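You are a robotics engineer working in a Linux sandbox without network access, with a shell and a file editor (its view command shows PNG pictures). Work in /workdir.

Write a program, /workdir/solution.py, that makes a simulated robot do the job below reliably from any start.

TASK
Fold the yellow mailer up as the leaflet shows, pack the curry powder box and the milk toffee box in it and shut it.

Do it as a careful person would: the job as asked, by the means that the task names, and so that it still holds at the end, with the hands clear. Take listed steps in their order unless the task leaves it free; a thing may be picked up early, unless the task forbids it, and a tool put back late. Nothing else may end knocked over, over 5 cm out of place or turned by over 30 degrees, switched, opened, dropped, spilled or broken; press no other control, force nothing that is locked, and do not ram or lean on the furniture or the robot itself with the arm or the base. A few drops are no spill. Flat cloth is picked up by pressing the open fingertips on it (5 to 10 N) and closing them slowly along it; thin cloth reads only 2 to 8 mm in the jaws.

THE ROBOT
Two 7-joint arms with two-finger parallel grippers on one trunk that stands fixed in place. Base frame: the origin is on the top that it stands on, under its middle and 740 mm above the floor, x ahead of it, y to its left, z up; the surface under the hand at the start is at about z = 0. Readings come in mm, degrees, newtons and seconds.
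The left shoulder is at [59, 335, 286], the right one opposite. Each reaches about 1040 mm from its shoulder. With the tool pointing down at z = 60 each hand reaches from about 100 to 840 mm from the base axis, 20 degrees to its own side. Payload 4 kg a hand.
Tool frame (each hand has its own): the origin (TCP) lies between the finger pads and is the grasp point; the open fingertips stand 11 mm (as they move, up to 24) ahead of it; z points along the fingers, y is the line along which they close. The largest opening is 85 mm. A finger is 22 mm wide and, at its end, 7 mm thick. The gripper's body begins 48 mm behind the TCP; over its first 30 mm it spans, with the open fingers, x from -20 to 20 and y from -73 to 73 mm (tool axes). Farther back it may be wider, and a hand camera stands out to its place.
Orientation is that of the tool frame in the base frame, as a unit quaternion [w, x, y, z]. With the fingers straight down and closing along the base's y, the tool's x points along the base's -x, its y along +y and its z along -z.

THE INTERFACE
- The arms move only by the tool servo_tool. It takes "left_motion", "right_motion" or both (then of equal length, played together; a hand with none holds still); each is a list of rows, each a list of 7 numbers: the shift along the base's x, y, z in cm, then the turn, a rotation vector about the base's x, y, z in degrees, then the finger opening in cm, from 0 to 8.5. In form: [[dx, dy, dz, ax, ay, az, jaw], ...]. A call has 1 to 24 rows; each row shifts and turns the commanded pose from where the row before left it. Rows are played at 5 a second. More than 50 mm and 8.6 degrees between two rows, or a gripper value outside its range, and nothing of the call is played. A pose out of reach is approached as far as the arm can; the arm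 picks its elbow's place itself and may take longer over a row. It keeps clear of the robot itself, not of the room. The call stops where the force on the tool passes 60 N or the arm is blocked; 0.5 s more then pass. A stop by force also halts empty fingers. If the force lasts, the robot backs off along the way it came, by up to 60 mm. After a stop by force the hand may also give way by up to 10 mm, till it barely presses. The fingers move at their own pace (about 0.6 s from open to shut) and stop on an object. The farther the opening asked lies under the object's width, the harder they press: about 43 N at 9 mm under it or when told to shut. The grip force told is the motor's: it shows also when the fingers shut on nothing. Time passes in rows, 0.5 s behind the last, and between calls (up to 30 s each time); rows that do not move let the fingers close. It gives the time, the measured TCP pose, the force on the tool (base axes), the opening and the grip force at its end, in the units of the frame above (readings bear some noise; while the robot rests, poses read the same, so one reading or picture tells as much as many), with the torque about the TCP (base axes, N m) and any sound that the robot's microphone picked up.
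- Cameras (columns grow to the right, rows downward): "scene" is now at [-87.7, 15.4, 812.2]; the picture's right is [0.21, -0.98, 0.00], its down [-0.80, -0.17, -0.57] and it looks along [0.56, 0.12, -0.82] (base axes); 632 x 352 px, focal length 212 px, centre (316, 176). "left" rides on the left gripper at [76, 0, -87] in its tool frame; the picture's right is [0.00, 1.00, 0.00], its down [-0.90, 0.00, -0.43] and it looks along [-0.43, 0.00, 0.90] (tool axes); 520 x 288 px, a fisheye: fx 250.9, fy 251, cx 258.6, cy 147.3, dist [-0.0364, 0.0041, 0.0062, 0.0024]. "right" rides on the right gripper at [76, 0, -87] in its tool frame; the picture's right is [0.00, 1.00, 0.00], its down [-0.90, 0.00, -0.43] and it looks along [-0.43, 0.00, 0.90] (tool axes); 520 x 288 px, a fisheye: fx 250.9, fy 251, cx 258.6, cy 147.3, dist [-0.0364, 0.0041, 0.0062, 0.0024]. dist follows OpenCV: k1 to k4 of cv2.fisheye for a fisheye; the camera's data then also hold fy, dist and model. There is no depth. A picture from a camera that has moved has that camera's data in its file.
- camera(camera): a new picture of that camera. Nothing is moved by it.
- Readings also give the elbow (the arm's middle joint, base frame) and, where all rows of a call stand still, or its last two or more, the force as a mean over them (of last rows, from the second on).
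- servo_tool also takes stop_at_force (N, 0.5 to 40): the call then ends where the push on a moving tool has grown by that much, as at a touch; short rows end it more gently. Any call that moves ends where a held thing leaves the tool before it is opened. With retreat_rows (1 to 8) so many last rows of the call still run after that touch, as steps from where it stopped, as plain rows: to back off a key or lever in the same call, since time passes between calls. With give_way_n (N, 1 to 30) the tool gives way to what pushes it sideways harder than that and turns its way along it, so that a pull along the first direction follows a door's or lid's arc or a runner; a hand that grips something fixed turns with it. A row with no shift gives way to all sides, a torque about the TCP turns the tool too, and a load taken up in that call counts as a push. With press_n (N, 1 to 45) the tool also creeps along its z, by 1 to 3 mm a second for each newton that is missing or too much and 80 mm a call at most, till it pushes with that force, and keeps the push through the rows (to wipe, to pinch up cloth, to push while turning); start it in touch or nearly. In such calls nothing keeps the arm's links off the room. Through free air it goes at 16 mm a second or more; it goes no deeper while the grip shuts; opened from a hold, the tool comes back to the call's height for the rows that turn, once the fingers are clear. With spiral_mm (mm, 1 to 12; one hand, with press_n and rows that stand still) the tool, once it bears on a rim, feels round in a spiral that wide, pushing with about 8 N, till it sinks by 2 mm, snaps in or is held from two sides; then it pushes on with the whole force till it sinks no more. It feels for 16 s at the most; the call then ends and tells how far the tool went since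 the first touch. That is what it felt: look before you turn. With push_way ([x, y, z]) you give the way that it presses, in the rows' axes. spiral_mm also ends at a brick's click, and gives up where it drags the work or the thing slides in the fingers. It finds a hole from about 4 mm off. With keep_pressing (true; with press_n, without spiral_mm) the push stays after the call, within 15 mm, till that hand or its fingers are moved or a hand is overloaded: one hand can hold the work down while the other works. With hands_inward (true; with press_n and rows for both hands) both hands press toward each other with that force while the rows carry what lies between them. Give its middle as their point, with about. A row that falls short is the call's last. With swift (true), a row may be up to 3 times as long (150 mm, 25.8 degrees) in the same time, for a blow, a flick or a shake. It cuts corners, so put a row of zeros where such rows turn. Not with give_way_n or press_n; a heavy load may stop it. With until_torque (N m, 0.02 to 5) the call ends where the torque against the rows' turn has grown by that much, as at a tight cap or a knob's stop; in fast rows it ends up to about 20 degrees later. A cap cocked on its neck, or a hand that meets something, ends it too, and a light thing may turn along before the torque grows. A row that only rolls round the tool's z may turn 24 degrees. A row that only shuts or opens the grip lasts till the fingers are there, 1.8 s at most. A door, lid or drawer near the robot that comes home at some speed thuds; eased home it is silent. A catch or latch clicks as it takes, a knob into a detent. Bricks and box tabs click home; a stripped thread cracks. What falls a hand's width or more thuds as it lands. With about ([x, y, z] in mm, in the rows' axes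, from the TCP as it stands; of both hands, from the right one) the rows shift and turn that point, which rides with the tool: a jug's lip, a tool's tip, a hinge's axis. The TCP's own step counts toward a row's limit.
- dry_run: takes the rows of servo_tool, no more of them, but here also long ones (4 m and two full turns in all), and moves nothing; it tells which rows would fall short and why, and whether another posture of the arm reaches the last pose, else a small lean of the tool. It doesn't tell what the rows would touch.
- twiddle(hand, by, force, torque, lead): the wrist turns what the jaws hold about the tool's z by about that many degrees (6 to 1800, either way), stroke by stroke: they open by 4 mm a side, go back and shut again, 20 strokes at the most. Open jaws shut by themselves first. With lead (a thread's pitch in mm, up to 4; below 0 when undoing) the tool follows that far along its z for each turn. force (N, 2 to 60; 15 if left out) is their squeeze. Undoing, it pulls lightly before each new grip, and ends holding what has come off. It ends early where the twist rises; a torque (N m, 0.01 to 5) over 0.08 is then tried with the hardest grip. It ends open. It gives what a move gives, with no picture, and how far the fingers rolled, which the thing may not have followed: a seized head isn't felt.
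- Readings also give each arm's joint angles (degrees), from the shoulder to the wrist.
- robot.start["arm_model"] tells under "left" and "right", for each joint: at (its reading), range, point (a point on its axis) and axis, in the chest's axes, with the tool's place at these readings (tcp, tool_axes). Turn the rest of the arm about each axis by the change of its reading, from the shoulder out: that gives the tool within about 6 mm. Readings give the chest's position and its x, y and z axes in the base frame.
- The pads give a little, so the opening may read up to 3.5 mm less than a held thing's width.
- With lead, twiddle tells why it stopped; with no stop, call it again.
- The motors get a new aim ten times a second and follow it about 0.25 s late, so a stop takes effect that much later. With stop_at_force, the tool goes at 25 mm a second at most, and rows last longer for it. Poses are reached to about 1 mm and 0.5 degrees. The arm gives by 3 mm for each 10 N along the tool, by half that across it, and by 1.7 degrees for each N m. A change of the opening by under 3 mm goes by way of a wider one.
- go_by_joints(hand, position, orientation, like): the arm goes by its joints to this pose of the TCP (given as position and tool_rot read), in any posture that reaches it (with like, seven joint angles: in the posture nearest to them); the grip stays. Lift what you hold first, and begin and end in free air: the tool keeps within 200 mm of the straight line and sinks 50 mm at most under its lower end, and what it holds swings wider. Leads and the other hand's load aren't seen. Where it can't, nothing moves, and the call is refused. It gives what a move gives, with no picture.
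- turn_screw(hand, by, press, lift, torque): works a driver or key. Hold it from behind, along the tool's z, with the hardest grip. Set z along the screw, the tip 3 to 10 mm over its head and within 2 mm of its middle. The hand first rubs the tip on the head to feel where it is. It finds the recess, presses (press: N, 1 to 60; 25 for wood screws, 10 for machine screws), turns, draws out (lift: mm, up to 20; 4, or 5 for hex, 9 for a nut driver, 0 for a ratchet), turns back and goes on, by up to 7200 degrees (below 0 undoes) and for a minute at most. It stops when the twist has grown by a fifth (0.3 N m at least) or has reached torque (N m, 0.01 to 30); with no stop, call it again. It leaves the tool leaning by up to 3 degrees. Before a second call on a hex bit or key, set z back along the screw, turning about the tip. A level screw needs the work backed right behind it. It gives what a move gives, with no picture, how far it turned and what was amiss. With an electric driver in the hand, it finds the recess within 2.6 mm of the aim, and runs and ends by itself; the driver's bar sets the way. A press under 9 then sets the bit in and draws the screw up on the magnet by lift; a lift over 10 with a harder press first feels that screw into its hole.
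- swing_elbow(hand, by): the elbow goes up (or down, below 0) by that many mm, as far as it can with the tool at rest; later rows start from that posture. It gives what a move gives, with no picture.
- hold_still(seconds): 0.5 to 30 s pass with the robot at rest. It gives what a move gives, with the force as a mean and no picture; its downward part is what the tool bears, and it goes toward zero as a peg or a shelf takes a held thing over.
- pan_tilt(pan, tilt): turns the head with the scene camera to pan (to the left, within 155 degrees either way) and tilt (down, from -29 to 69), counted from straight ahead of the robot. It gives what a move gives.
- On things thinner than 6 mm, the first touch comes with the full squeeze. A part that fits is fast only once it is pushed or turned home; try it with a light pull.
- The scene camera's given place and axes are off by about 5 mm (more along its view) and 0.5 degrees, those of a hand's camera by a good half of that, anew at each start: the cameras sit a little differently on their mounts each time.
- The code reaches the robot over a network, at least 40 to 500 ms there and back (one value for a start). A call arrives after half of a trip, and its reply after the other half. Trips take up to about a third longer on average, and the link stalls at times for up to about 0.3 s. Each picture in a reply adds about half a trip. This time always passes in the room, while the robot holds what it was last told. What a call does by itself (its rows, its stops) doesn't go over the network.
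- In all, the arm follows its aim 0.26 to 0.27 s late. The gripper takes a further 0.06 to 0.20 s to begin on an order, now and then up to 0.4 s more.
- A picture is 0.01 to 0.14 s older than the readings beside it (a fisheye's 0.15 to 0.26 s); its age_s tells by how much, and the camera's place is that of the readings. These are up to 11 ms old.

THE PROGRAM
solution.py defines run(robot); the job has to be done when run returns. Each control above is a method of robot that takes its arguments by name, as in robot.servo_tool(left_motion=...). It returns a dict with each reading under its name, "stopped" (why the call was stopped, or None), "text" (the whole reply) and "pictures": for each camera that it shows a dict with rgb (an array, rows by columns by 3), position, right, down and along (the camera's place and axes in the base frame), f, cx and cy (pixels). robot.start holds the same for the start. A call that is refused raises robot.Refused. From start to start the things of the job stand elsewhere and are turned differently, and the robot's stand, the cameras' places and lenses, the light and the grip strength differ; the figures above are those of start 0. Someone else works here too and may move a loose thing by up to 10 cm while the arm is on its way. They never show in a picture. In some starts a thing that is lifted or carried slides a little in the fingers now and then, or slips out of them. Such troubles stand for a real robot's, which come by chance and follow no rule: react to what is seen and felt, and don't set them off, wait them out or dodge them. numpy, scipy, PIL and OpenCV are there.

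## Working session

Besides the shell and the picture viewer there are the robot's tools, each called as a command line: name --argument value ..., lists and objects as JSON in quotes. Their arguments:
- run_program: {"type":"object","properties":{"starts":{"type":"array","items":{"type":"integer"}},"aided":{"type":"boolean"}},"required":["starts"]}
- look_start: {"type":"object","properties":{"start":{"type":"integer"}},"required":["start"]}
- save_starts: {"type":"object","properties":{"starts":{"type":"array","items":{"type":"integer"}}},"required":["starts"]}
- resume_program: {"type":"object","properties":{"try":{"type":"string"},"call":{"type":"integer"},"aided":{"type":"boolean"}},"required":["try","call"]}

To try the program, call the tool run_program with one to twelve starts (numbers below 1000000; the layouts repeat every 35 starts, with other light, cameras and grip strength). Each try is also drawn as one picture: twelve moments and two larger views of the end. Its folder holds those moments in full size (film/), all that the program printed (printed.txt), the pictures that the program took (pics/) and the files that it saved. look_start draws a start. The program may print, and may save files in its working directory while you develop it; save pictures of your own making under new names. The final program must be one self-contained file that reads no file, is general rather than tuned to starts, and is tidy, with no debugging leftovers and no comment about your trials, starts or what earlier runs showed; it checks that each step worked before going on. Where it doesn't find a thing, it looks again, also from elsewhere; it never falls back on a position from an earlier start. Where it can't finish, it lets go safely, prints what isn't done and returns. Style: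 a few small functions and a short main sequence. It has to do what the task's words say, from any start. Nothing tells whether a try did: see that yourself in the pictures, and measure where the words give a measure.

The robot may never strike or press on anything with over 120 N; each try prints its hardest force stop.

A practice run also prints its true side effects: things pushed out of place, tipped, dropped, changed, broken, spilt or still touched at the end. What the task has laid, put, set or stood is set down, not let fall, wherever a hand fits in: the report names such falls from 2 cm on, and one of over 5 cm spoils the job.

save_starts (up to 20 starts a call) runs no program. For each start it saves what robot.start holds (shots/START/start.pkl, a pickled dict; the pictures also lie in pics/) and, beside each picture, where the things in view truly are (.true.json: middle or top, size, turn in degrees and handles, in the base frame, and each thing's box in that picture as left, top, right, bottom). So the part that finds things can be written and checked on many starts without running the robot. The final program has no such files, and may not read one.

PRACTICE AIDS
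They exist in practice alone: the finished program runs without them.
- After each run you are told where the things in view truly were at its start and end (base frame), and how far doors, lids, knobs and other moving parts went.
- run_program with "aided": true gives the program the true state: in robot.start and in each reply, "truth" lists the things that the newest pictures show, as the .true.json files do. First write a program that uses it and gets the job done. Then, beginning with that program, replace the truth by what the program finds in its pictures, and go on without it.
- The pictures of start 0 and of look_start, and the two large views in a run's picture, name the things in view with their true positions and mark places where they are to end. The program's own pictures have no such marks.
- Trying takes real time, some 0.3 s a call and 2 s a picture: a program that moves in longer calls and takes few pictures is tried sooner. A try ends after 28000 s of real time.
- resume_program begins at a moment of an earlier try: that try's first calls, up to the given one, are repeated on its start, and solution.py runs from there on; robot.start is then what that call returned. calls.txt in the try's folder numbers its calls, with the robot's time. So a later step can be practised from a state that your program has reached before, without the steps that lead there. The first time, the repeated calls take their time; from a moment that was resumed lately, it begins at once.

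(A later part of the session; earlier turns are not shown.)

```bash
cd /workdir; cat src/p7_job.py src/p8_main.py src/dev.py
```

```text
# ---------------------------------------------------------------- the goods

CONTENTS = np.array([(x, y, 8, 20) for x in range(-60, 61, 24) for y in (-26, 0, 26)])  # as balls


def round_good(place):
    """Points that cover a good lying at place."""
    return placed(place, [(x, y, 0) for x in (-44, 0, 44) for y in (-26, 26)])


def pick_stroke(good, place, card, upright):
    """The ways to take a good lying at place, in the base frame; askew or leaning ones cost more."""
    options = [(turned, askew, lean, aside) for turned in (0, 180)
               for askew in ((0,) if upright else range(-24, 25, 8))
               for lean in ((0,) if upright else range(-50, 51, 10)) for aside in ((0,) if upright else (-6, 0, 6))]
    poses = [at(0, 0, 2 + 5 * upright + abs(lean) / 6 + abs(aside) / 2, *spun(vec(lean, aside), askew), turned + askew, good.width)
             for turned, askew, lean, aside in options]
    ways = [[with_jaw(pose, 85), with_jaw(pose, 85) + 70 * UP] for pose in poses]
    cost = [askew ** 2 / 3 + lean ** 2 / 15 + aside ** 2 * 3 for _, askew, lean, aside in options]
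    return Stroke(placed(place, ways), cost, card)


def best_pick(job, good, place, upright=False, hands=HANDS):
    """The cost, the hand and the pose, in the base frame, of the best way to take a good lying at place."""
    ways = pick_stroke(good, place, placed(job.place, card_balls(job.folds)), upright)
    options = [(ways.best(job.room, hand, ORIGIN, PARKED[OTHER[hand]]), hand) for hand in hands]
    (cost, _, way, _), hand = min(options, key=lambda option: option[0][0])
    return cost, job.hands[hand], with_jaw(way[0], good.width)


def holds_good(hand, good):
    return abs(hand.read('opening') - good.width) < 6


def pick_up(job, good, upright=False):
    """Take a good and lift it just off the table. Gives the hand and its pose, in the base frame, at the grasp."""
    for _ in range(5):
        cost, hand, pose = best_pick(job, good, job.goods[good], upright)
        if cost > TOO_TIGHT:
            raise Trouble(f'the {good.name} is out of reach')
        hand.travel(placed(inverse(job.place), with_jaw(pose, 85) + 70 * UP))
        if job.find_good(good, hand) > 15:
            continue
        pose = best_pick(job, good, job.goods[good], upright, [hand.name])[2]
        local = placed(inverse(job.place), pose)
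        hand.travel(with_jaw(local, 85) + 30 * UP)
        hand.move(with_jaw(local, 85), step=10, stop_at_force=10)
        if hand.pose()[2] < with_jaw(local, 85)[2] + 3:
            hand.grip(good.width - 12, 5)
            hand.shift(12 * Z)
            if holds_good(hand, good):
                hand.loaded = True
                return hand, pose
            hand.touch(12)
            hand.grip(85)
        hand.shift(50 * Z)
    raise Trouble(f'the {good.name} could not be picked up')


def release(hand, good, depth):
    """Open the fingers a little and draw them up."""
    hand.grip(good.width + 7, 4)
    hand.loaded = False
    hand.shift(depth * Z)


def check_held(job, hand, good):
    if not holds_good(hand, good):
        hand.loaded = False
        job.goods[good] = hand.measured()[[0, 1, 5]]
        hand.shift(40 * Z)
        job.find_good(good, hand)
        raise Trouble(f'the {good.name} slipped out of the fingers')


def free_spot(job, hand, good, pose, zone):
    """The pose, in the base frame, in which the hand sets a good down clear of the zone, the card and other goods."""
    room, spots = job.room, GROUND[::3, ::3].reshape(-1, 3)
    spots = spots[np.minimum(lookup(room.inside, spots), lookup(room.from_footprints, spots)) > 65]
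    others = [round_good(place) for other, place in job.goods.items() if other != good]
    taken = np.concatenate([zone, placed(job.place, card_rim(job.folds)), *others])
    apart = cKDTree(taken[:, :2]).query(spots[:, :2])[0]
    turned = placed(np.arange(-180, 180, 30)[:, None] * Z, with_jaw(pose, 85) * (0, 0, 1, 1, 1, 1, 1))
    there = turned[:, None] + np.pad(spots, ((0, 0), (0, 4)))
    upright = [there * (1, 1, 1, 0, 0, 1, 1) + at(0, 0, 0, camera=camera) for camera in (0, 180)]
    cost = norm(spots[:, :2] - pose[:2]) / 3 + np.maximum(0, 150 - spots[:, 0]) / 2
    cost += np.maximum(0, 170 - apart) + shortage(apart - 85)
    cost = cost + np.abs(wrap(turned[:, 5:6] - pose[5])) / 6 + shortage(clearance(room, hand.name, there)[1] - 15)
    cost += shortage(np.max([clearance(room, name, poses)[1] for name in HANDS for poses in upright], 0) - 15)
    few = np.argsort(cost.ravel())[:200]
    ways = Stroke(there.reshape(-1, 1, 7)[few] + [70 * UP, 0 * UP], cost.ravel()[few], placed(job.place, card_balls(job.folds)))
    return with_jaw(ways.best(room, hand.name, ORIGIN, PARKED[hand.other.name])[2][1], good.width)


def put_aside(job, good, zone):
    """Move a good to a spot clear of the zone, where a hand can take it straight from above."""
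    hand, pose = pick_up(job, good)
    there = free_spot(job, hand, good, pose, zone)
    hand.go(np.r_[there[:6], hand.jaw] + 25 * UP)
    check_held(job, hand, good)
    hand.touch(31, 4)
    job.goods[good] = there[[0, 1, 5]]
    release(hand, good, 45)


def pack_layout(good, folds):
    """The goods lie side by side, clear of where the wings come down; the hand leans to keep off the side wall."""
    lower = stroke(good.side, [at(35, 1, z, -15, 0, 270, good.width) for z in (92, 16)])
    return [Scene(None, [lower])], swept(folds)


def lower_into_box(hand, floor):
    """Lower a held good to the floor; where one end meets a wall, move away from that and try again."""
    for _ in range(6):
        hand.touch(hand.pose()[2] - floor + 6, 3)
        if hand.pose()[2] < floor + 12:
            return True
        torque = placed((0, 0, -hand.job.place[2]), hand.read('ft_torque'))
        hand.shift(8 * Z)
        hand.shift(-3 * np.sign(torque[0]) * Y)
    return False


def pack_good(job, good, hand, place):
    """Set a good down across the box and against its back, so that the tuck flap finds room."""
    hand = pick_up(job, good, upright=True)[0]
    hand.travel(np.r_[place[0, :6], hand.jaw])
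    check_held(job, hand, good)
    if not lower_into_box(hand, place[1, 2]):
        raise Trouble(f'the {good.name} did not go into the box')
    hand.move(hand.target() + at(0, 0, 1.5), hand.target() + at(0, 6, 1.5), step=3)
    job.goods[good] = hand.measured()[[0, 1, 5]]
    release(hand, good, 85)
    job.view(hand)
    job.find_good(good, hand)
    if (np.abs(placed(inverse(job.place), job.goods[good])[:2]) > (65, 20)).any():
        raise Trouble(f'the {good.name} is not in the box')
    del job.goods[good]
    job.packed = True


# ---------------------------------------------------------------- the job

Step = namedtuple('Step', 'name layout act parts')
EARS = [(name, s) for name in ('front ear', 'back ear') for s in SIDES]


def next_step(folds, goods):
    """The first step of the leaflet that is still to do, with the parts that need it."""
    def wall_down(wall):
        return folds[wall] < 55 and max(folds[f'{wall} ear', s] for s in SIDES) < 45

    loose = [s for s in SIDES if not locked(folds, s)]
    steps = (
        Step('folding the front wall', front_layout, fold_front, SIDES if wall_down('front') else ()),
        Step('lifting the lid', lid_layout, lift_lid, SIDES if folds['back'] < 22 else ()),
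        Step('folding the back wall', back_layout, fold_back, SIDES if wall_down('back') else ()),
        Step('folding an ear', ear_layout, fold_ear, [ear for ear in EARS if folds[ear] < 70 and folds['outer', ear[1]] < 15]),
        Step('locking a side', roll_layout, roll_side, [s for s in loose if folds['outer', s] >= 15]),
        Step('raising a side', side_layout, raise_side, loose),
        Step('packing', pack_layout, pack_good, list(goods)[:1]),
        Step('bending a wing', wing_layout, bend_wing, [s for s in SIDES if folds['wing', s] < 80]),
        Step('bending the tuck flap', tuck_layout, bend_tuck, SIDES if folds['tuck'] < 35 else ()),
        Step('shutting the lid', shut_layout, shut_lid, [1] if folds['back'] + folds['lid'] < 155 else ()),
        Step('pressing the lid home', press_layout, press_lid, [1] if folds['back'] + folds['lid'] < 174 else ()))
    return next((step for step in steps if step.parts), None)


class Job:
    """The robot, and what is known of the room, the mailer and the goods."""

    def __init__(self, robot):
        self.robot, self.reading = robot, robot.start
        self.place, self.folds, self.goods = ORIGIN, dict.fromkeys(CREASES, 0.0), {}
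        self.packed = False  # something lies in the box
        everywhere = np.ones(GROUND.shape[:2], bool)
        self.room = Room(everywhere, TALL * everywhere)
        self.hands, self.eyes = {name: Hand(self, name) for name in HANDS}, Eyes()

    def picture(self, camera):
        taken = with_colours(self.robot.camera(camera=camera)['pictures'][camera], camera)
        balls = [hand.balls() for hand in self.hands.values()]
        if self.packed:
            balls.append(placed(self.place, CONTENTS))
        return with_robot(mounted(taken, self.eyes.mounts), np.concatenate(balls))

    def look_round(self):
        pictures = []
        for pan in (-55, 55, 0):
            self.robot.pan_tilt(pan=pan, tilt=58)
            pictures.append(self.picture('scene'))
        return pictures + [self.picture(hand) for hand in HANDS]

    def nearest_hand(self):
        return min(self.hands.values(), key=lambda hand: norm(SHOULDER[hand.name][:2] - self.place[:2]))

    def survey(self):
        """Map the room and find the mailer and the goods."""
        pictures = [self.picture('scene')]
        self.park()
        pictures += self.look_round()
        self.place = search(pictures, np.zeros(3 + len(CREASES)), 2000)[:3]
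        self.room = map_room(pictures, placed(self.place, card_points(self.folds)))
        self.look(self.nearest_hand())
        pictures = [mounted(picture, self.eyes.mounts) for picture in pictures]
        self.goods = {good: self.hunt(good, pictures) for good in GOODS}
        self.room = map_room(pictures, np.concatenate([placed(self.place, card_points(self.folds)), *map(round_good, self.goods.values())]))

    def hunt(self, good, pictures):
        """Find a good anywhere on the table; if the pictures don't show it, look again with the arms elsewhere."""
        bearings = []
        for hand in (None, *self.hands.values(), *self.hands.values()):
            if hand:
                self.view(hand, bearings, 270)
                bearings.append(hand.pose()[5])
                pictures = self.look_round()
            scores, places = map(np.array, zip(*(locate_good(good, picture, vec(400, 0), 800) for picture in pictures)))
            scores *= lookup(self.room.inside, places) > -20
            votes = (norm(places[:, None, :2] - places[:, :2]) < 50) @ scores ** 2 + scores / 100
            if votes.max() > 0.25:
                return places[votes.argmax()]
        raise Trouble(f'the {good.name} was not found')

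    def find_good(self, good, hand):
        """Look for a good with a hand's camera, else all round. Gives how far it is from where it was thought to be."""
        expected = self.goods[good]
        score, self.goods[good] = locate_good(good, self.picture(hand.name), expected, 250)
        if score > 0.5:
            return norm(self.goods[good][:2] - expected[:2])
        self.park()
        self.goods[good] = self.hunt(good, self.look_round())
        return np.inf

    def view(self, hand, unlike=(), height=195):
        """Bring a hand's camera over the mailer, if possible at another bearing than these."""
        if not hand.other.busy:  # the mailer may have shifted, so stay above all of it
            height = max(height, card_rim(self.folds)[:, 2].max() + 22)
        ways = stroke(1, [at(0, 0, 0, 0, -15, jaw=85)], ANY_WAY, (40, 30))
        x, _, z = tool_axes(ways.ways[:, 0])
        poses = ways.ways[:, 0] + np.pad(vec(0, 10, 20) + (height - 20) * z / z[:, 2:], ((0, 0), (0, 4)))
        cost = ways.cost + view_cost(self.folds, poses[:, :3] + 76 * x - 98 * z)
        cost += sum(4 * np.maximum(0, 110 - np.abs(wrap(poses[:, 5] - other))) for other in unlike)
        if not hand.other.busy:
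            hand.other.park()
        views = Stroke(poses[:, None], cost, card_balls(self.folds))
        hand.travel(views.best(self.room, hand.name, self.place, hand.other.balls())[2][0])

    def look(self, hand):
        """See where the mailer lies and how it is folded. Doubts and surprises call for more views."""
        expected, pictures, bearings = np.r_[self.place, list(self.folds.values())], [], []
        least = 1 if hand.other.busy else 3 if hand.name not in self.eyes.tried else 2 if self.folds['front'] > 10 else 1
        for count in range(1, 6):
            self.view(hand, bearings)
            bearings.append(hand.pose()[5])
            pictures += [self.picture(camera) for camera in (hand.name, 'scene')[:1 if pictures else 2]]
            if count < least:
                continue
            fit = self.eyes.find(pictures, expected, thorough=not hand.other.busy)
            surprise = np.abs(fit.state - expected)[3:].max() > 20
            if fit.share() > GOOD_SHARE - 0.04 * (count - 1) - 0.1 * hand.other.busy and not (surprise and count == 1):
                break
            if fit.share() > 0.4:
                self.place = fit.state[:3]
            else:
                pictures = []
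        else:
            raise Trouble('the mailer was not recognised')
        self.eyes.learn(fit)
        self.eyes.tried |= {hand.name} if count >= 3 else set()
        self.place, self.folds = fit.state[:3], dict(zip(CREASES, fit.state[3:]))
        return norm(fit.state[:2] - expected[:2]) + 2 * abs(fit.state[2] - expected[2])

    def park(self):
        for hand in self.hands.values():
            hand.park()

    def drag(self, hand, hold, start, goal):
        """Drag the flat blank under two fingertips."""
        start, goal = placed(inverse(self.place), placed([start, goal], hold))
        lead = (goal - start) * FLAT_SLIP / 2
        hand.travel(start - lead + 14 * UP)
        hand.touch(30)
        hand.press(12, rows=2)
        hand.move(goal + lead + (hand.pose()[2] - goal[2]) * UP, step=10, press_n=12, push_way=DOWN)

    def slide(self, path):
        """Move the mailer along the first part of path, as far as one hold allows."""
        flat, turning = self.folds['front'] <= 50, abs(path[1, 2] - path[0, 2]) > 4
        holds = mover(self.folds, turning)
        if flat:
            path = path[:max(2, (np.abs(path[:5, 2] - path[0, 2]).cumsum() < 9).sum())]
        cost = np.array([[holds.own_cost(self.room, hand, place)[0] for place in path] for hand in HANDS])
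        cost = np.maximum.accumulate(cost, 1)[:, 1:] - 100 * np.arange(len(path) - 1)[:, None]
        index, last, way = np.unravel_index(cost.argmin(), cost.shape)
        hand, hold, path = self.hands[HANDS[index]], holds.ways[way, 0], path[:last + 2]
        if flat:
            self.drag(hand, hold, path[0], path[-1])
        else:
            pinch_front(hand, hold)
            hand.move(*placed(inverse(self.place), placed(path[1:], hold)), step=20)
            hand.grip(50)
        self.place, hand.busy = path[-1], False
        hand.shift(50 * Z)
        self.look(hand)

    def clear_goods(self, zone):
        for good, place in list(self.goods.items()):
            if norm(zone[:, :2] - place[:2]).min() < 80:
                put_aside(self, good, zone)

    def workers(self, step):
        """The hands that may do a step. A good to be packed is first brought to where one can take it from above."""
        if step.act is not pack_good:
            return HANDS
        good = step.parts[0]
        if best_pick(self, good, self.goods[good], upright=True)[0] > 200:
            put_aside(self, good, placed(self.place, card_rim(self.folds)))
        return [best_pick(self, good, self.goods[good], upright=True)[1].name]

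    def settle(self, step, failed_at):
        """Bring the mailer to where a part of the step can be worked on. Gives that part, the hand and its poses."""
        layouts = {part: step.layout(part, self.folds) for part in step.parts}
        _, goal, part, worker = find_station(self.room, self.place, self.folds, layouts, self.workers(step), failed_at)
        points = layouts[part][1]

        def judge(place):
            cost, ways = arrange(self.room, step.layout(part, self.folds)[0], worker, place)
            return cost + shortage(card_slack(self.room, place[None], points)[0]), ways

        best, ways = judge(goal)
        needed = placed(goal, np.r_[points, np.concatenate(ways)[:, :3]])
        for _ in range(25):
            off = norm(goal[:2] - self.place[:2]) + 2 * abs(wrap(goal[2] - self.place[2]))
            cost, ways = judge(self.place)
            if off < 15 or off < 45 and cost < best + MOVE_COST:
                self.clear_goods(needed)
                return part, self.hands[worker], ways
            path, rim = find_path(self.room, self.place, goal, self.folds), card_rim(self.folds)
            self.clear_goods(np.concatenate([needed, *(placed(place, rim[rim[:, 2] < 30]) for place in path)]))
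            self.slide(path)
        raise Trouble('the mailer would not move to where there is room')

    def let_go(self):
        """Take the hands off the card; a good that is still held is set down beside the box."""
        for hand in self.hands.values():
            if hand.loaded:
                self.put_back(hand)
            hand.let_go()

    def put_back(self, hand):
        good = min(self.goods, key=lambda good: abs(good.width - hand.read('opening')))
        pose = best_pick(self, good, self.goods[good], hands=[hand.name])[2]
        hand.shift(max(0, 90 - hand.pose()[2]) * Z)
        hand.go(np.r_[pose[:6], hand.jaw] + 30 * UP)
        hand.touch(36, 4)
        release(hand, good, 45)

    def attempt(self, step, failed_at):
        """Do a step on one of its parts, and look at the outcome."""
        hand = self.nearest_hand()
        try:
            part, hand, ways = self.settle(step, failed_at)
            if hand.name not in self.eyes.tried:
                self.look(hand)
            step.act(self, part, hand, *ways)
        except (Trouble, self.robot.Refused) as trouble:
            print(f'{step.name}: {trouble}')
        self.let_go()
        self.look(hand)

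    def work(self):
        """Go through the steps; one that is not seen to have worked is done again, if need be at another place."""
        failed_at = {}
        while step := next_step(self.folds, self.goods):
            failures = failed_at.setdefault((step.name, *step.parts), [])
            if len(failures) == 5:
                raise Trouble(f'{step.name} did not work')
            self.attempt(step, failures)
            failures.append(self.place)


def run(robot):
    job = Job(robot)
    try:
        job.survey()
        job.work()
    except (Trouble, robot.Refused) as trouble:
        print('Not finished:', trouble)
    try:
        job.let_go()
        job.park()
    except (Trouble, robot.Refused) as trouble:
        print('The hands are not parked:', trouble)


# ================================================================ DEV ONLY
import pickle, sys, time, traceback, builtins
np.set_printoptions(precision=0, suppress=True, linewidth=200)
_log = open('log.txt', 'w')
def print(*a): _log.write(' '.join(' '.join(map(str, a)).split()).replace('[ ', '[').replace('. ', ' ').replace('.]', ']') + '\n'); _log.flush()
TN = {'front wall': 'front', 'back wall': 'back', 'lid': 'lid', 'tuck flap': 'tuck'}
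for _s, _w in ((1, 'right'), (-1, 'left')):
    TN.update({f'{_w} {a}': (b, _s) for a, b in (('front ear', 'front ear'), ('back ear', 'back ear'), ('outer wall', 'outer'), ('wall top', 'top'), ('inner wall', 'inner'), ('lid wing', 'wing'))})
def short(k): return {'front': 'F', 'back': 'B', 'lid': 'L', 'tuck': 'T'}[k] if isinstance(k, str) else ''.join(w[0] for w in k[0].split()) + '+-'[k[1] < 0]
class Spy:
    def __init__(s, r):
        s.r = r; s.start = r.start; s.n = 0; s.T = {}; s.shown = {}; s.job = None; s.seen = {}; s.note(r.start); s.lastm = None; s.pics = []; s.looked = {}
    def note(s, r):
        if 'truth' not in r: return
        s.seen = {t['name']: t for t in r.get('truth', [])}; s.T.update(s.seen)
    def tfolds(s, seen=None):
        return {TN[n[14:]]: t['now'] for n, t in (s.seen if seen is None else seen).items() if n[14:] in TN and n.startswith('yellow') and 'now' in t}
    def tplace(s, n='yellow mailer'):
        m = s.T[n]; return vec(*m['centre'][:2], m['yaw'])
    def __getattr__(s, name):
        f = getattr(s.r, name)
        if not callable(f) or name == 'Refused': return f
        def call(**kw):
            try: r = f(**kw)
            except s.r.Refused as e: print('   refused', name, str(e)[:80]); raise
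            s.n += 1; s.note(r)
            if name == 'dry_run' and 'short' in r['text']: print('   dry:', r['text'][:110])
            if name in ('camera', 'dry_run'): return r
            fr = sys._getframe(1); names = []
            while fr and len(names) < 8: names.append(fr.f_code.co_name); fr = fr.f_back
            names = [n for n in names if n not in ('move', 'shift', '<lambda>', 'call', 'swing', 'follow', 'go')]
            j = s.job; old = j.reading; j.reading = r
            o = f"{s.n} {names[0]}"
            for h in HANDS:
                if h + '_motion' in kw or kw.get('hand') == h:
                    H = j.hands[h]; jw = H.jaw; H.jaw = min(85, float(H.read('opening'))); p = H.pose(); H.jaw = jw
                    o += f" {h[0].upper()}{p[:3]}" + (f"{np.r_[p[3:5], wrap(p[5])]}" if names[0] == 'travel' else f" f{H.force()}") + (f" j{p[6]:.1f}" if .5 < p[6] < 84 else '')
            if 'leant' in r['text']: o += ' elb' + str([vec(*r[h + '_elbow']) for h in HANDS])
            j.reading = old; ch = ''
            for k, v in s.tfolds().items():
                if abs(v - s.shown.get(k, 0)) > 2: s.shown[k] = v; ch += f' {short(k)}={v:.0f}'
            m = s.seen.get('yellow mailer')
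            if m:
                e = placed(inverse(j.place), vec(*m['centre'])); e = np.r_[e[:2], wrap(m['yaw'] - j.place[2]), m['tilt']]
                if s.lastm is None or np.abs(e - s.lastm).max() > 1.6: ch += f' m{e}'; s.lastm = e
            if ch or names[0] not in ('travel', 'park', 'grip', 'pry', 'lift_lid', 'press', 'raise_elbow') or VERBOSE or 'stopped in' in r['text'] and 'limit' in r['text']: print(o, '|' + ch)
            for l in r['text'].split('\n'):
                if l.strip() and not l.startswith(('time:', 'left_', 'right_', 'chest', 'head pan', 'left joints', 'right joints', 'stops so far', 'hardest')) and 'as much as was asked' not in l and 'touch' not in l[:40] and 'left the tool' not in l and name != 'swing_elbow': print('   >>', l[:150])
            return r
        return call
VERBOSE, STOP, FAILS = False, 99, 2
def pack_pic(p): return {k: v for k, v in dict(p, rgb=cv2.imencode('.png', p['rgb'])[1], **dict(zip(('position', 'right', 'down', 'along'), p['given']))).items() if k not in ('red', 'yellow', 'bright', 'chroma', 'open_chroma', 'hidden', 'against')}
_picture, _look, _find, _survey, _learn = Job.picture, Job.look, Job.find_good, Job.survey, Eyes.learn
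def picture(job, camera):
    p = _picture(job, camera); spy = job.robot; spy.looked.update(spy.seen)
    spy.pics.append(dict(pack_pic(p), balls={h: H.balls() for h, H in job.hands.items()}, poses={h: H.measured() for h, H in job.hands.items()})); return p
def learn(eyes, fit): eyes.last = fit; _learn(eyes, fit)
def look(job, hand):
    spy = job.robot; spy.pics, spy.looked = [], {}; before = dict(place=job.place, folds=dict(job.folds)); t = time.process_time(); aided = 'yellow mailer' in spy.T
    try: out = _look(job, hand)
    finally: pickle.dump(dict(before, pics=spy.pics, tplace=spy.tplace() if aided else job.place, tfolds=spy.tfolds(spy.looked) if aided else job.folds, tilt=spy.T['yellow mailer']['tilt'] if aided else 0), open(f'look{spy.n:04d}.pkl', 'wb'))
    tf = spy.tfolds(spy.looked); e = placed(inverse(job.place), spy.tplace() * (1, 1, 0)) + (0, 0, wrap(spy.tplace()[2] - job.place[2])) if aided else ORIGIN; spy.lastm = np.r_[e, 0]
    wrong = ' '.join(f'!{short(k)}={v:.0f}' for (k, u), fixed in zip(job.folds.items(), settled(job.eyes.last.state)) for v in [tf.get(k, u)] if abs(v - u) > (5 if isinstance(k, str) else 15 if fixed else 10))
    print(spy.n, 'LOOK', job.place, ' '.join(f'{short(k)}={v:.0f}' for k, v in job.folds.items() if abs(v) > 5), '| v%d s%.2f %ds e(%.1f,%.1f,%.1f)' % (sum(p['camera'] != 'scene' for p in spy.pics), job.eyes.last.share(), time.process_time() - t, *e), wrong, '!PLACE' * int(norm(e[:2]) > 3 or abs(e[2]) > 1.5))
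    return out
def find_good(job, good, hand):
    spy = job.robot; spy.pics = []; d = _find(job, good, hand); t = spy.tplace(good.name) if good.name in spy.T else job.goods[good]
    pickle.dump(dict(pics={hand.name: spy.pics[0]}, good=good.name, tplace=t), open(f'good{spy.n:03d}.pkl', 'wb'))
    print(spy.n, 'GOOD', good.name[:5], job.goods[good], 'M', placed(inverse(job.place), job.goods[good])[:2], 'moved %.0f' % d, 'e(%.1f,%.1f)' % tuple(placed(inverse(t), job.goods[good])[:2])); return d
def survey(job):
    _survey(job); print('SURVEY', job.place, *job.goods.values(), *[job.robot.tplace(g.name) for g in GOODS if g.name in job.robot.T])
Job.picture, Job.look, Job.find_good, Job.survey, Eyes.learn = picture, look, find_good, survey, learn
_settle = Job.settle
def settle(job, step, failed_at):
    if len(failed_at) >= FAILS or step.name == STOP: raise SystemExit
    save(job); t = time.process_time(); out = _settle(job, step, failed_at); save(job)
    print(f'{job.robot.n} AT', step.name.split()[0][:4], step.name.split()[-1], job.place, out[0] if not isinstance(out[0], Good) else '', out[1].name, *[w[0][3:6] for w in out[2]], f't={job.reading["time"]:.0f} cpu={time.process_time()-t:.0f}'); return out
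def save(job):
    pickle.dump(dict(n=job.robot.n, place=job.place, folds=job.folds, goods={g.name: p for g, p in job.goods.items()}, room=(job.room.table, job.room.heights), jaws={h: H.jaw for h, H in job.hands.items()}, T=job.robot.T, mounts=(job.eyes.mounts, job.eyes.certainty, job.eyes.tried)), open(f'state{job.robot.n:03d}.pkl', 'wb'))
Job.settle = settle
_init, _run = Job.__init__, run
def init(job, robot):
    _init(job, robot); robot.job = job
    if RESUME:
        S = pickle.load(open(RESUME, 'rb')); robot.n = S['n']; robot.T = {**S['T'], **robot.T}
        job.place, job.folds, job.room = S['place'], S['folds'], Room(*S['room']); job.goods = {g: S['goods'][g.name] for g in GOODS if g.name in S['goods']}; robot.shown = dict(job.folds); job.packed = len(job.goods) < 2
        if S['mounts'] is not None: job.eyes.mounts, job.eyes.certainty, job.eyes.tried = S['mounts']
        for h, H in job.hands.items(): H.jaw = S['jaws'][h]
        job.survey = lambda: None
Job.__init__ = init
def run(robot):
    try: _run(Spy(robot))
    except SystemExit: pass
    except Exception: _log.write(traceback.format_exc()); _log.flush()
    print('END cpu', round(time.process_time()))
```

```bash
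cd /workdir; cat src/p3_see.py; cat sm.sh lg.sh; cat v/g2.py v/rt.py
```

```text
# ---------------------------------------------------------------- seeing the mailer
# A state is the mailer's place followed by the angles of its creases.

NAMES = list(PANELS)
SLOT = {name: 3 + i for i, name in enumerate(CREASES)}
CAMERAS = ('scene', *HANDS)
GOOD_SHARE = 0.68  # of the rim is found where the fit is right
REACHES = (14, 10, 7, 4, 3)  # how far from the model's rim the true one is looked for, round by round
MOUNT_DOUBT = np.repeat(vec(6, 0.6, 3.5, 0.35, 3.5, 0.35), 3)  # shift and turn of each camera on its mount
RIM, RIM_OUT = (np.concatenate([RIMS[name][i] for name in NAMES]) for i in (0, 1))
OWNER = np.concatenate([np.full(len(RIMS[name][0]), i) for i, name in enumerate(NAMES)])
FIRST = np.flatnonzero(np.diff(OWNER)) + 1
FOLD_RANGE = {'front': (0, 96), 'back': (0, 96), 'lid': (-12, 96), 'tuck': (-6, 96), 'front ear': (-48, 108),
              'back ear': (-30, 108), 'wing': (-24, 108), 'outer': (0, 90), 'top': (0, 90), 'inner': (0, 96)}
USUAL = [dict(zip((('outer', s), ('top', s), ('inner', s)), angles))
         for s in SIDES for angles in ((0, 0, 0), (42, 0, 18), (51, 30, 75), (60, 60, 25))]
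USUAL += [{('outer', s): 90, ('top', s): 88, ('inner', s): 92, ('front ear', s): 90, ('back ear', s): 90} for s in SIDES]
USUAL += [dict(zip(('back', 'lid', 'tuck'), angles))
          for angles in ((0, 0, 0), (0, 8, 0), (34, 16, 0), (77, 14, 0), (85, 50, 43), (90, 90, 88))]


def lineage(name):
    return [] if name is None else [name] + lineage(PANELS[name][0])


def panel_map():
    """Which panel each square mm of the flat blank belongs to."""
    owner = np.full((600, 600), -1, np.int16)
    for i, name in enumerate(NAMES):
        cv2.fillPoly(owner, [np.rint(vec(*PANELS[name][3])[:, ::-1] + 300).astype(np.int32)], i)
    return owner


PANEL_MAP = panel_map()
CARRIES = np.array([[crease in lineage(name) for crease in CREASES] for name in NAMES])
JOINED = np.array([[PANELS[a][0] == b or PANELS[b][0] == a for b in NAMES] + [False] for a in NAMES])


def panel_at(points):
    return PANEL_MAP[tuple(np.moveaxis(np.rint(points[..., :2] + 300).clip(0, 599).astype(int), -1, 0))]


CUT = ~JOINED[OWNER, panel_at(RIM + 1.6 * RIM_OUT)]


def frames_of(state):
    frames = panel_frames(dict(zip(CREASES, state[3:])), state)
    return (np.array([frames[name][i] for name in NAMES]) for i in (0, 1))


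def mounted(picture, mounts):
    """The picture with its camera's place put right."""
    shift, tilt = mounts.reshape(3, 2, 3)[CAMERAS.index(picture['camera'])]
    axes = picture['given'][1:]
    right, down, along = turn(tilt).T @ axes
    return dict(picture, position=picture['given'][0] + shift @ axes, right=right, down=down, along=along)


def with_robot(picture, balls):
    """The picture with a map of what speaks against card at each pixel; nothing does where the robot may hide it."""
    posts = [(x, y, z, radius) for x, y, radius, top in POSTS for z in range(30, min(top, 400), 40)]
    balls = np.r_[balls, posts]
    toward = balls[:, :3] - picture['position']
    size = (balls[:, 3] + 3) / norm(toward)
    across = unit(np.cross(toward, picture['right'] + 0.1))
    rings = heading(np.arange(0, 360, 30)) @ np.stack([across, unit(np.cross(toward, across))], 1)
    rings = project(picture, picture['position'] + unit(toward)[:, None] + rings * np.tan(np.arcsin(size.clip(0, 0.9)))[:, None, None])
    hidden = np.isnan(picture['yellow']).astype(np.uint8)
    for ring in rings[(size < 0.9) & (unit(toward) @ picture['along'] > 0.2)]:
        cv2.fillConvexPoly(hidden, np.rint(ring).astype(np.int32), 1)
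    against = np.clip((YELLOW - np.nan_to_num(picture['yellow'])) / 0.08, -1, 1)
    return dict(picture, hidden=hidden, against=np.where(hidden, against.clip(max=0), against).astype(np.float32),
                open_chroma=np.where(hidden & (against > 0), np.nan, picture['chroma']))


def card_depth(eye, points, R, shift):
    """How far behind each point the first card is that the line of sight meets; negative where the card hides it."""
    start, way = np.einsum('pji,pj->pi', R, eye - shift)[:, None], unit(points - eye) @ R
    distance = -start[..., 2] / (way[..., 2] + 1e-9)
    hit = (panel_at(start + distance[..., None] * way) == np.arange(len(R))[:, None]) & (distance > 0)
    return np.where(hit, distance, np.inf).min(0) - norm(points - eye)


def visible_rim(picture, R, shift):
    """The rim points at which the picture should show the yellow end, and the way out across the line of sight."""
    eye = picture['position']
    own_eye = np.einsum('pji,pj->pi', R, eye - shift)[OWNER]
    face = np.sign(own_eye[:, 2:]) * Z
    sight = unit(own_eye - RIM)
    out = unit(np.cross(np.cross(face, RIM_OUT), sight))
    points, out = (np.einsum('nij,nj->ni', R[OWNER], v) for v in (RIM + face, out))
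    points += shift[OWNER]
    inside, outside = card_depth(eye, np.r_[points - 2 * out, points + 4 * out], R, shift).reshape(2, -1)
    against_room, dark_strip = np.isinf(outside) & (np.abs(sight[:, 2]) > 0.08), CUT & (dot(sight, RIM_OUT) > 0.3)
    shown = (np.minimum(inside, outside) > -5) & (against_room | dark_strip)
    return np.flatnonzero(shown), points[shown], out[shown]


def find_edges(picture, points, out, reach):
    """Where, within reach of each point, the yellow ends: how far out, and how sharply; NaN if that can't be seen."""
    pixel = norm(points - picture['position']) / picture['f']
    count = int(2 * max(2, reach / np.median(pixel))) + 3
    steps = np.arange(-count, count + 1) / 2
    start = project(picture, points)
    pixels = start[:, None] + steps[:, None] * (project(picture, points + out * pixel[:, None]) - start)[:, None]
    chroma, against = sample(picture['open_chroma'], pixels), sample(picture['against'], pixels, 0)
    drop = (chroma[:, :-4] - chroma[:, 4:]) * (against[:, :-4] < 0.5)
    best = np.nan_to_num(drop[:, 1:-1] * (1 - 0.5 * (steps[3:-3] / steps[-3]) ** 2)).argmax(1) + 1
    before, peak, after = (drop[np.arange(len(best)), best + i] for i in (-1, 0, 1))
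    offset = steps[2:-2][best] + np.clip((after - before) / (4 * np.maximum(1e-3, 2 * peak - before - after)), -0.5, 0.5)
    sharpness = peak / (np.abs(chroma[np.arange(len(best)), best]) + 15)
    return offset * pixel, np.where(np.isnan(chroma[:, count - 3:count + 4].sum(1) + offset), np.nan, sharpness)


def misfit(pictures, state):
    """How badly a state fits: the area of card wrongly placed, less a reward for rims that are found."""
    R, shift = frames_of(state)
    outlines = np.einsum('nij,nj->ni', R[OWNER], RIM) + shift[OWNER]
    total = 0
    for picture in pictures:
        cover = np.zeros(picture['hidden'].shape, np.uint8)
        for outline in np.split(np.rint(project(picture, outlines).clip(-2000, 2000)).astype(np.int32), FIRST):
            cv2.fillPoly(cover, [outline], 1)
        total += cv2.mean(picture['against'], cover)[0] * cv2.countNonZero(cover) * picture['weight']
        if picture['camera'] != 'scene':
            _, points, out = visible_rim(picture, R, shift)
            offset, sharpness = find_edges(picture, points, out, 3)
            cells = project(picture, points + np.nan_to_num(offset)[:, None] * out) // 6 @ (1, 1000)
            total -= 200 * np.nansum(sharpness[np.unique(cells, return_index=True)[1]].clip(0.08, 0.28) - 0.18)
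    return total


def rim_equations(picture, state, reach):
    """For the rim points in view: their panels, how far off they are, how sharp, and how the unknowns would move them."""
    R, shift = frames_of(state)
    index, points, out = visible_rim(picture, R, shift)
    offset, sharpness = find_edges(picture, points, out, reach)
    hinges = np.einsum('pij,pj->pi', R[1:], [(*PANELS[name][1], 0) for name in CREASES]) + shift[1:]
    axes = np.einsum('pij,pj->pi', R[1:], [np.cross(PANELS[name][2], Z) for name in CREASES])
    moment = np.radians(np.cross(points, out))
    turning = moment @ np.r_[[Z], axes].T - out @ np.radians(np.cross(np.r_[[Z], axes], np.r_[shift[:1], hinges])).T
    turning[:, 1:] *= CARRIES[OWNER[index]]
    mounts = np.zeros((len(index), 3, 6))
    mounts[:, CAMERAS.index(picture['camera'])] = -np.c_[
        out @ picture['given'][1:].T, np.radians(np.cross(points - picture['position'], out)) @ picture['given'][1:].T]
    doubt = np.hypot(norm(points - picture['position']) / picture['f'], np.where(CUT[index], 1, 2))
    seen = ~np.isnan(sharpness)
    return [part[seen] for part in (OWNER[index], offset, sharpness, doubt, np.c_[out[:, :2], turning, mounts.reshape(-1, 18)])]


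def settled(state):
    """Which creases can't move any more, being part of a locked side."""
    folds = dict(zip(CREASES, state[3:]))
    return np.array([name[0] in ('front ear', 'back ear', 'outer', 'top', 'inner') and locked(folds, name[1]) for name in CREASES])


def refold(pictures, state, expected, creases):
    """Try these creases in their usual poses and at all angles, alone or with the next panel keeping its direction."""
    def cost(state):
        return misfit(pictures, state) + np.abs(state - expected)[3:].clip(max=30).sum() * 10

    def changed(change):
        return np.r_[state[:3], [change.get(name, angle) for name, angle in zip(CREASES, state[3:])]]

    state = min([state] + [changed(usual) for usual in USUAL if set(list(usual)[:3]) & set(creases)], key=cost)
    for name in creases:
        if settled(state)[CREASES.index(name)]:
            continue
        low, high = FOLD_RANGE[name if name in FOLD_RANGE else name[0]]
        follower = 'lid' if name == 'back' else ('inner', name[1]) if name[0] == 'outer' else None
        changes = [{name: angle} for angle in range(low, high + 1, 6)]
        if follower:
            changes += [{name: angle, follower: state[SLOT[follower]] + state[SLOT[name]] - angle}
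                        for angle in state[SLOT[name]] + vec(-24, -16, -8, 8, 16, 24) if low <= angle <= high]
        state = min([state] + [changed(change) for change in changes], key=cost)
    return state


def search(pictures, state, radius):
    """The state moved to the place, within radius, where the card covers the most yellow."""
    card = card_points(dict(zip(CREASES, state[3:])))[::3]
    low = GROUND[:, :, None] + CELL * np.arange(int(card[:, 2].max() / CELL) + 2)[:, None] * Z
    against = sum(sample(p['against'], project(p, low.reshape(len(low), -1, 3)), 0) for p in pictures).reshape(low.shape[:3])
    spots = GROUND[::2, ::2][(norm(GROUND[::2, ::2, :2] - state[:2]) < radius) & (against[::2, ::2].min(-1) < -0.5)]
    options = [state[:3]]
    for yaw in range(0, 360, 10) if len(spots) else ():
        cost = lookup(against.clip(-1, 1), spots[:, None] + placed((0, 0, yaw), card)).sum(-1)
        options.append(np.r_[spots[cost.argmin(), :2], state[2] + wrap(yaw - state[2])])

    def cost(place):
        return misfit(pictures, np.r_[place, state[3:]])

    def descend(place):
        for step in (12, 12, 6, 6, 3):
            for way in np.diag((1, 1, 0.4)) * step:
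                place = min((place, place + way, place - way), key=cost)
        return place

    return np.r_[min(map(descend, sorted(options, key=cost)[:3]), key=cost), state[3:]]


def view_cost(folds, eyes):
    """How badly cameras at these points would see the mailer: panels edge-on, or an open lid from behind."""
    cost = 0
    for name, (R, shift) in panel_frames(folds).items():
        facing = unit(eyes - R @ AREAS[name].mean(0) - shift) @ R[:, 2]
        cost += 300 * np.maximum(0, 0.2 - np.abs(facing))
        if name == 'lid' and folds['back'] + folds['lid'] < 125:
            cost += 200 * (facing < 0)
    return cost


class Eyes:
    """Fits the mailer's state to pictures, and learns on the way how the cameras sit on their mounts."""

    def __init__(self):
        self.mounts, self.certainty = np.zeros(18), np.diag(MOUNT_DOUBT ** -2)
        self.tried = set()  # the hands whose cameras have seen the mailer from several sides

    def refine(self, pictures, state, play, reaches):
        """Gauss-Newton on the rims, with the creases taken to be within play of where they are said to be."""
        prior, n = np.r_[state, self.mounts], len(state)
        guess, trust = prior.copy(), np.zeros((n + 18, n + 18))
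        trust[:n, :n], trust[n:, n:] = np.diag(np.r_[20, 20, 10, np.where(settled(state), 0.1, play)] ** -2), self.certainty
        for reach in reaches:
            rows = [rim_equations(mounted(picture, guess[n:]), guess[:n], reach) for picture in pictures]
            panel, offset, sharpness, doubt, slopes = (np.concatenate(part) for part in zip(*rows))
            change = np.zeros(n + 18)
            for _ in range(4):
                off = (offset - slopes @ change) / np.hypot(0.6 * doubt, reach / 4)
                weight = np.clip(sharpness / 0.12 - 1, 0, 1) / (1 + off ** 2) ** 2 / (doubt ** 2 + reach ** 2 / 8)
                information = trust + slopes.T * weight @ slopes
                change = np.linalg.solve(information, slopes.T @ (weight * offset) + trust @ (prior - guess))
            guess += change
        found = (sharpness > 0.16) & (np.abs(off) < 1.5)
        sharp = np.concatenate([np.full(len(row[0]), picture['camera'] != 'scene') for row, picture in zip(rows, pictures)])
        return Fit(guess[:n], guess[n:], np.linalg.inv(information),
                   *(np.bincount(panel[kind & sharp], minlength=len(NAMES)) for kind in (~found, found)))

    def fit(self, pictures, expected):
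        """A thorough fit, which also finds creases that are far from what was expected."""
        fit = self.refine(pictures, expected, 6, REACHES)
        for _ in range(3):
            doubtful = [name for name, own, missed, found in zip(CREASES, CARRIES.T, fit.missed[1:], fit.found[1:])
                        if missed > 0.3 * found + 2 or found < 4 or fit.missed[own].sum() > 0.3 * fit.found[own].sum() + 2]
            better = refold([mounted(picture, fit.mounts) for picture in pictures], fit.state, expected, doubtful)
            if np.array_equal(better, fit.state):
                break
            fit = self.refine(pictures, better, 6, (8, 5, 3, 3))
        return fit

    def find(self, pictures, expected, thorough):
        """The best fit; the mailer is searched for if it isn't seen where it was expected."""
        def fit_from(place):
            state = np.r_[place[:3], expected[3:]]
            return self.fit(pictures, state) if thorough else self.refine(pictures, state, 4, REACHES)

        near = self.refine(pictures, expected, 3, REACHES)
        fit = fit_from(near.state if near.share() > 0.5 else expected)
        if fit.share() < GOOD_SHARE:
            other = fit_from(search([mounted(picture, self.mounts) for picture in pictures], expected, 250))
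            fit = other if other.share() > fit.share() + 0.05 + abs(other.state[2] - expected[2]) / 900 else fit
        return fit

    def learn(self, fit):
        self.mounts = fit.mounts
        self.certainty = np.linalg.inv(fit.spread[-18:, -18:] + np.diag(MOUNT_DOUBT / 30) ** 2)


class Fit(namedtuple('Fit', 'state mounts spread missed found')):
    """A fitted state; missed and found count, by panel, the rim points that the hands' cameras should show."""

    def share(self):
        return self.found.sum() / (self.found.sum() + self.missed.sum() + 10)


# ---------------------------------------------------------------- seeing the goods

BORDER = 8  # a good's top is a pale label in a border of its own colour


def label_pattern(good, points):
    """Weights for points in a good's frame that add up to 1 on its border and to -1 on its label."""
    depth = np.minimum(good.length / 2 - np.abs(points[..., 0]), good.width / 2 - np.abs(points[..., 1]))
    border, label = (depth > 1) & (depth < BORDER), depth >= BORDER
    return (border / border.sum() - label / label.sum()).astype(np.float32)


def locate_good(good, picture, near, radius):
    """How well the picture shows a good within radius of near, by colour and by brightness, and its place."""
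    tint = np.clip((picture['red'] - good.tint[0]) / (good.tint[1] - good.tint[0]), 0, 1)
    cues = np.dstack([np.nan_to_num(tint), -np.log(np.nan_to_num(picture['bright'], nan=200) + 20)])

    def grid(size, step):
        return np.stack(np.meshgrid(*[np.arange(-(size // step), size // step + 1) * float(step)] * 2), -1)

    def seen(points):
        return sample(cues, project(picture, np.concatenate([points, np.full_like(points[..., :1], good.height)], -1)), 0)

    def score(contrasts):
        return np.sqrt(np.clip(contrasts, 0, (1, 0.6)).prod(-1))

    area, patch = near[:2] + grid(radius, 3), grid(54, 3)
    top = seen(area)
    scores = np.array([score(cv2.filter2D(top, -1, label_pattern(good, spun(patch, -yaw)))) for yaw in range(0, 180, 10)])
    yaw, *spot = np.unravel_index(scores.argmax(), scores.shape)
    place, patch = np.r_[area[tuple(spot)], 10 * yaw], grid(48, 1.5).reshape(-1, 2)
    weights = label_pattern(good, patch)
    for step in (3, 2, 1, 1, 0.5):
        places = place + step * np.array([(0, 0, 0), *NEIGHBOURS])
        scores = score(weights @ seen(places[:, None, :2] + spun(patch, places[:, 2:])))
        place = places[scores.argmax()]
    return scores.max(), place
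# summary of a log
grep -E "^===|AT |^[a-zA-Z]|>>|dry:" runs/$1/log.txt | cut -c1-${2:-150}
# lg.sh run from to [width]
awk -v a=$2 -v b=$3 '{n=$1+0; if(n>0) c=n; if(c>=a && c<=b) print}' runs/$1/log.txt | grep -v " pry " | cut -c1-${4:-120}
from rt import *
import glob
def route(j,hand,start,goal):
    joints=posture(hand.name,start[None])[0]; o=[]
    for m,c in ((20, 150), (25, 330), (35, 330), (22, None), (50, None)):
        knots,short=find_route(hand.name,joints,np.array([start,goal]),hand.route_slacks(c),m); o.append(round(short))
        if short<8: break
    way=np.concatenate([np.linspace(a,c,9) for a,c in zip(knots,knots[1:])])[None]
    return o, 'top %.0f'%balls_on(hand.name,*limbs(hand.name,way),np.full((27,1),goal[6]))[0,:,0,2].max()
for run,n in (('082_start12',793),('082_start0',944),('082_start24',917),('082_start18',795),('082_start13',495),('082_start13',29),('082_start15',31),('082_start24',28),('082_start5',47)):
    j=mk(run,n)
    for good in j.goods:
        t=time.time(); cu,hu,pu=best_pick(j,good,j.goods[good],True); cost,hand,pose=best_pick(j,good,j.goods[good]); hand.loaded=True; start=pose+12*UP; start[6]=good.width-12
        there=free_spot(j,hand,good,pose,placed(j.place,card_rim(j.folds)))
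        b.print(run,good.name[:4],'up',hu.name,round(cu),'any',hand.name,round(cost),pose[:6],'->',there[:6],route(j,hand,start,np.r_[there[:6],start[6]]+25*UP),round(best_pick(j,good,there[[0,1,5]],True)[0]),'%.0fs'%(time.time()-t))
        if cu<200 and j.folds['outer',1]>80:
            hu.loaded=True; c,ways=arrange(j.room,pack_layout(good,j.folds)[0],hu.name,j.place); goal=placed(j.place,ways[0][0]); goal[6]=start[6]; b.print('   pack',round(c),route(j,hu,np.r_[pu[:6],start[6]]+12*UP,goal))
import sys; sys.path.insert(0,'..')
import pickle,glob,time,numpy as np, builtins as b
import solution as so
from solution import *
class J: pass
def mk(run,n):
    S=pickle.load(open(f'../runs/{run}/state{n:03d}.pkl','rb')); j=J(); j.room=Room(*S['room']); j.place=S['place']; j.folds=S['folds']; j.goods={g:S['goods'][g.name] for g in GOODS if g.name in S['goods']}
    j.hands={}
    for h in HANDS:
        H=Hand.__new__(Hand); H.job=j; H.name=h; H.loaded=False; H.busy=False; H.balls=lambda h=h: PARKED[h]; j.hands[h]=H
    return j
if __name__=='__main__':
    j=mk(sys.argv[1],int(sys.argv[2])); good=list(j.goods)[0]
    cost,hand,pose=best_pick(j,good,j.goods[good],True); hand.loaded=True
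    c,ways=arrange(j.room,pack_layout(good,j.folds)[0],hand.name,j.place)
    start=pose+12*UP; start[6]=good.width-12; goal=placed(j.place,ways[0][0]); goal[6]=start[6]
    joints=posture(hand.name,start[None])[0]; b.print(start,goal,c,joints,posture(hand.name,goal[None]))
    sl=hand.route_slacks(330)
    for m in (20,35,50):
        knots,short=find_route(hand.name,joints,np.array([start,goal]),sl,m); b.print(short); b.print(knots)
        way=np.concatenate([np.linspace(a,c,6) for a,c in zip(knots,knots[1:])])[None]
        ce=balls_on(hand.name,*limbs(hand.name,way),np.full((18,1),start[6])); b.print(ce[0,:,0].T); b.print(sl(ce)[:,0])
```

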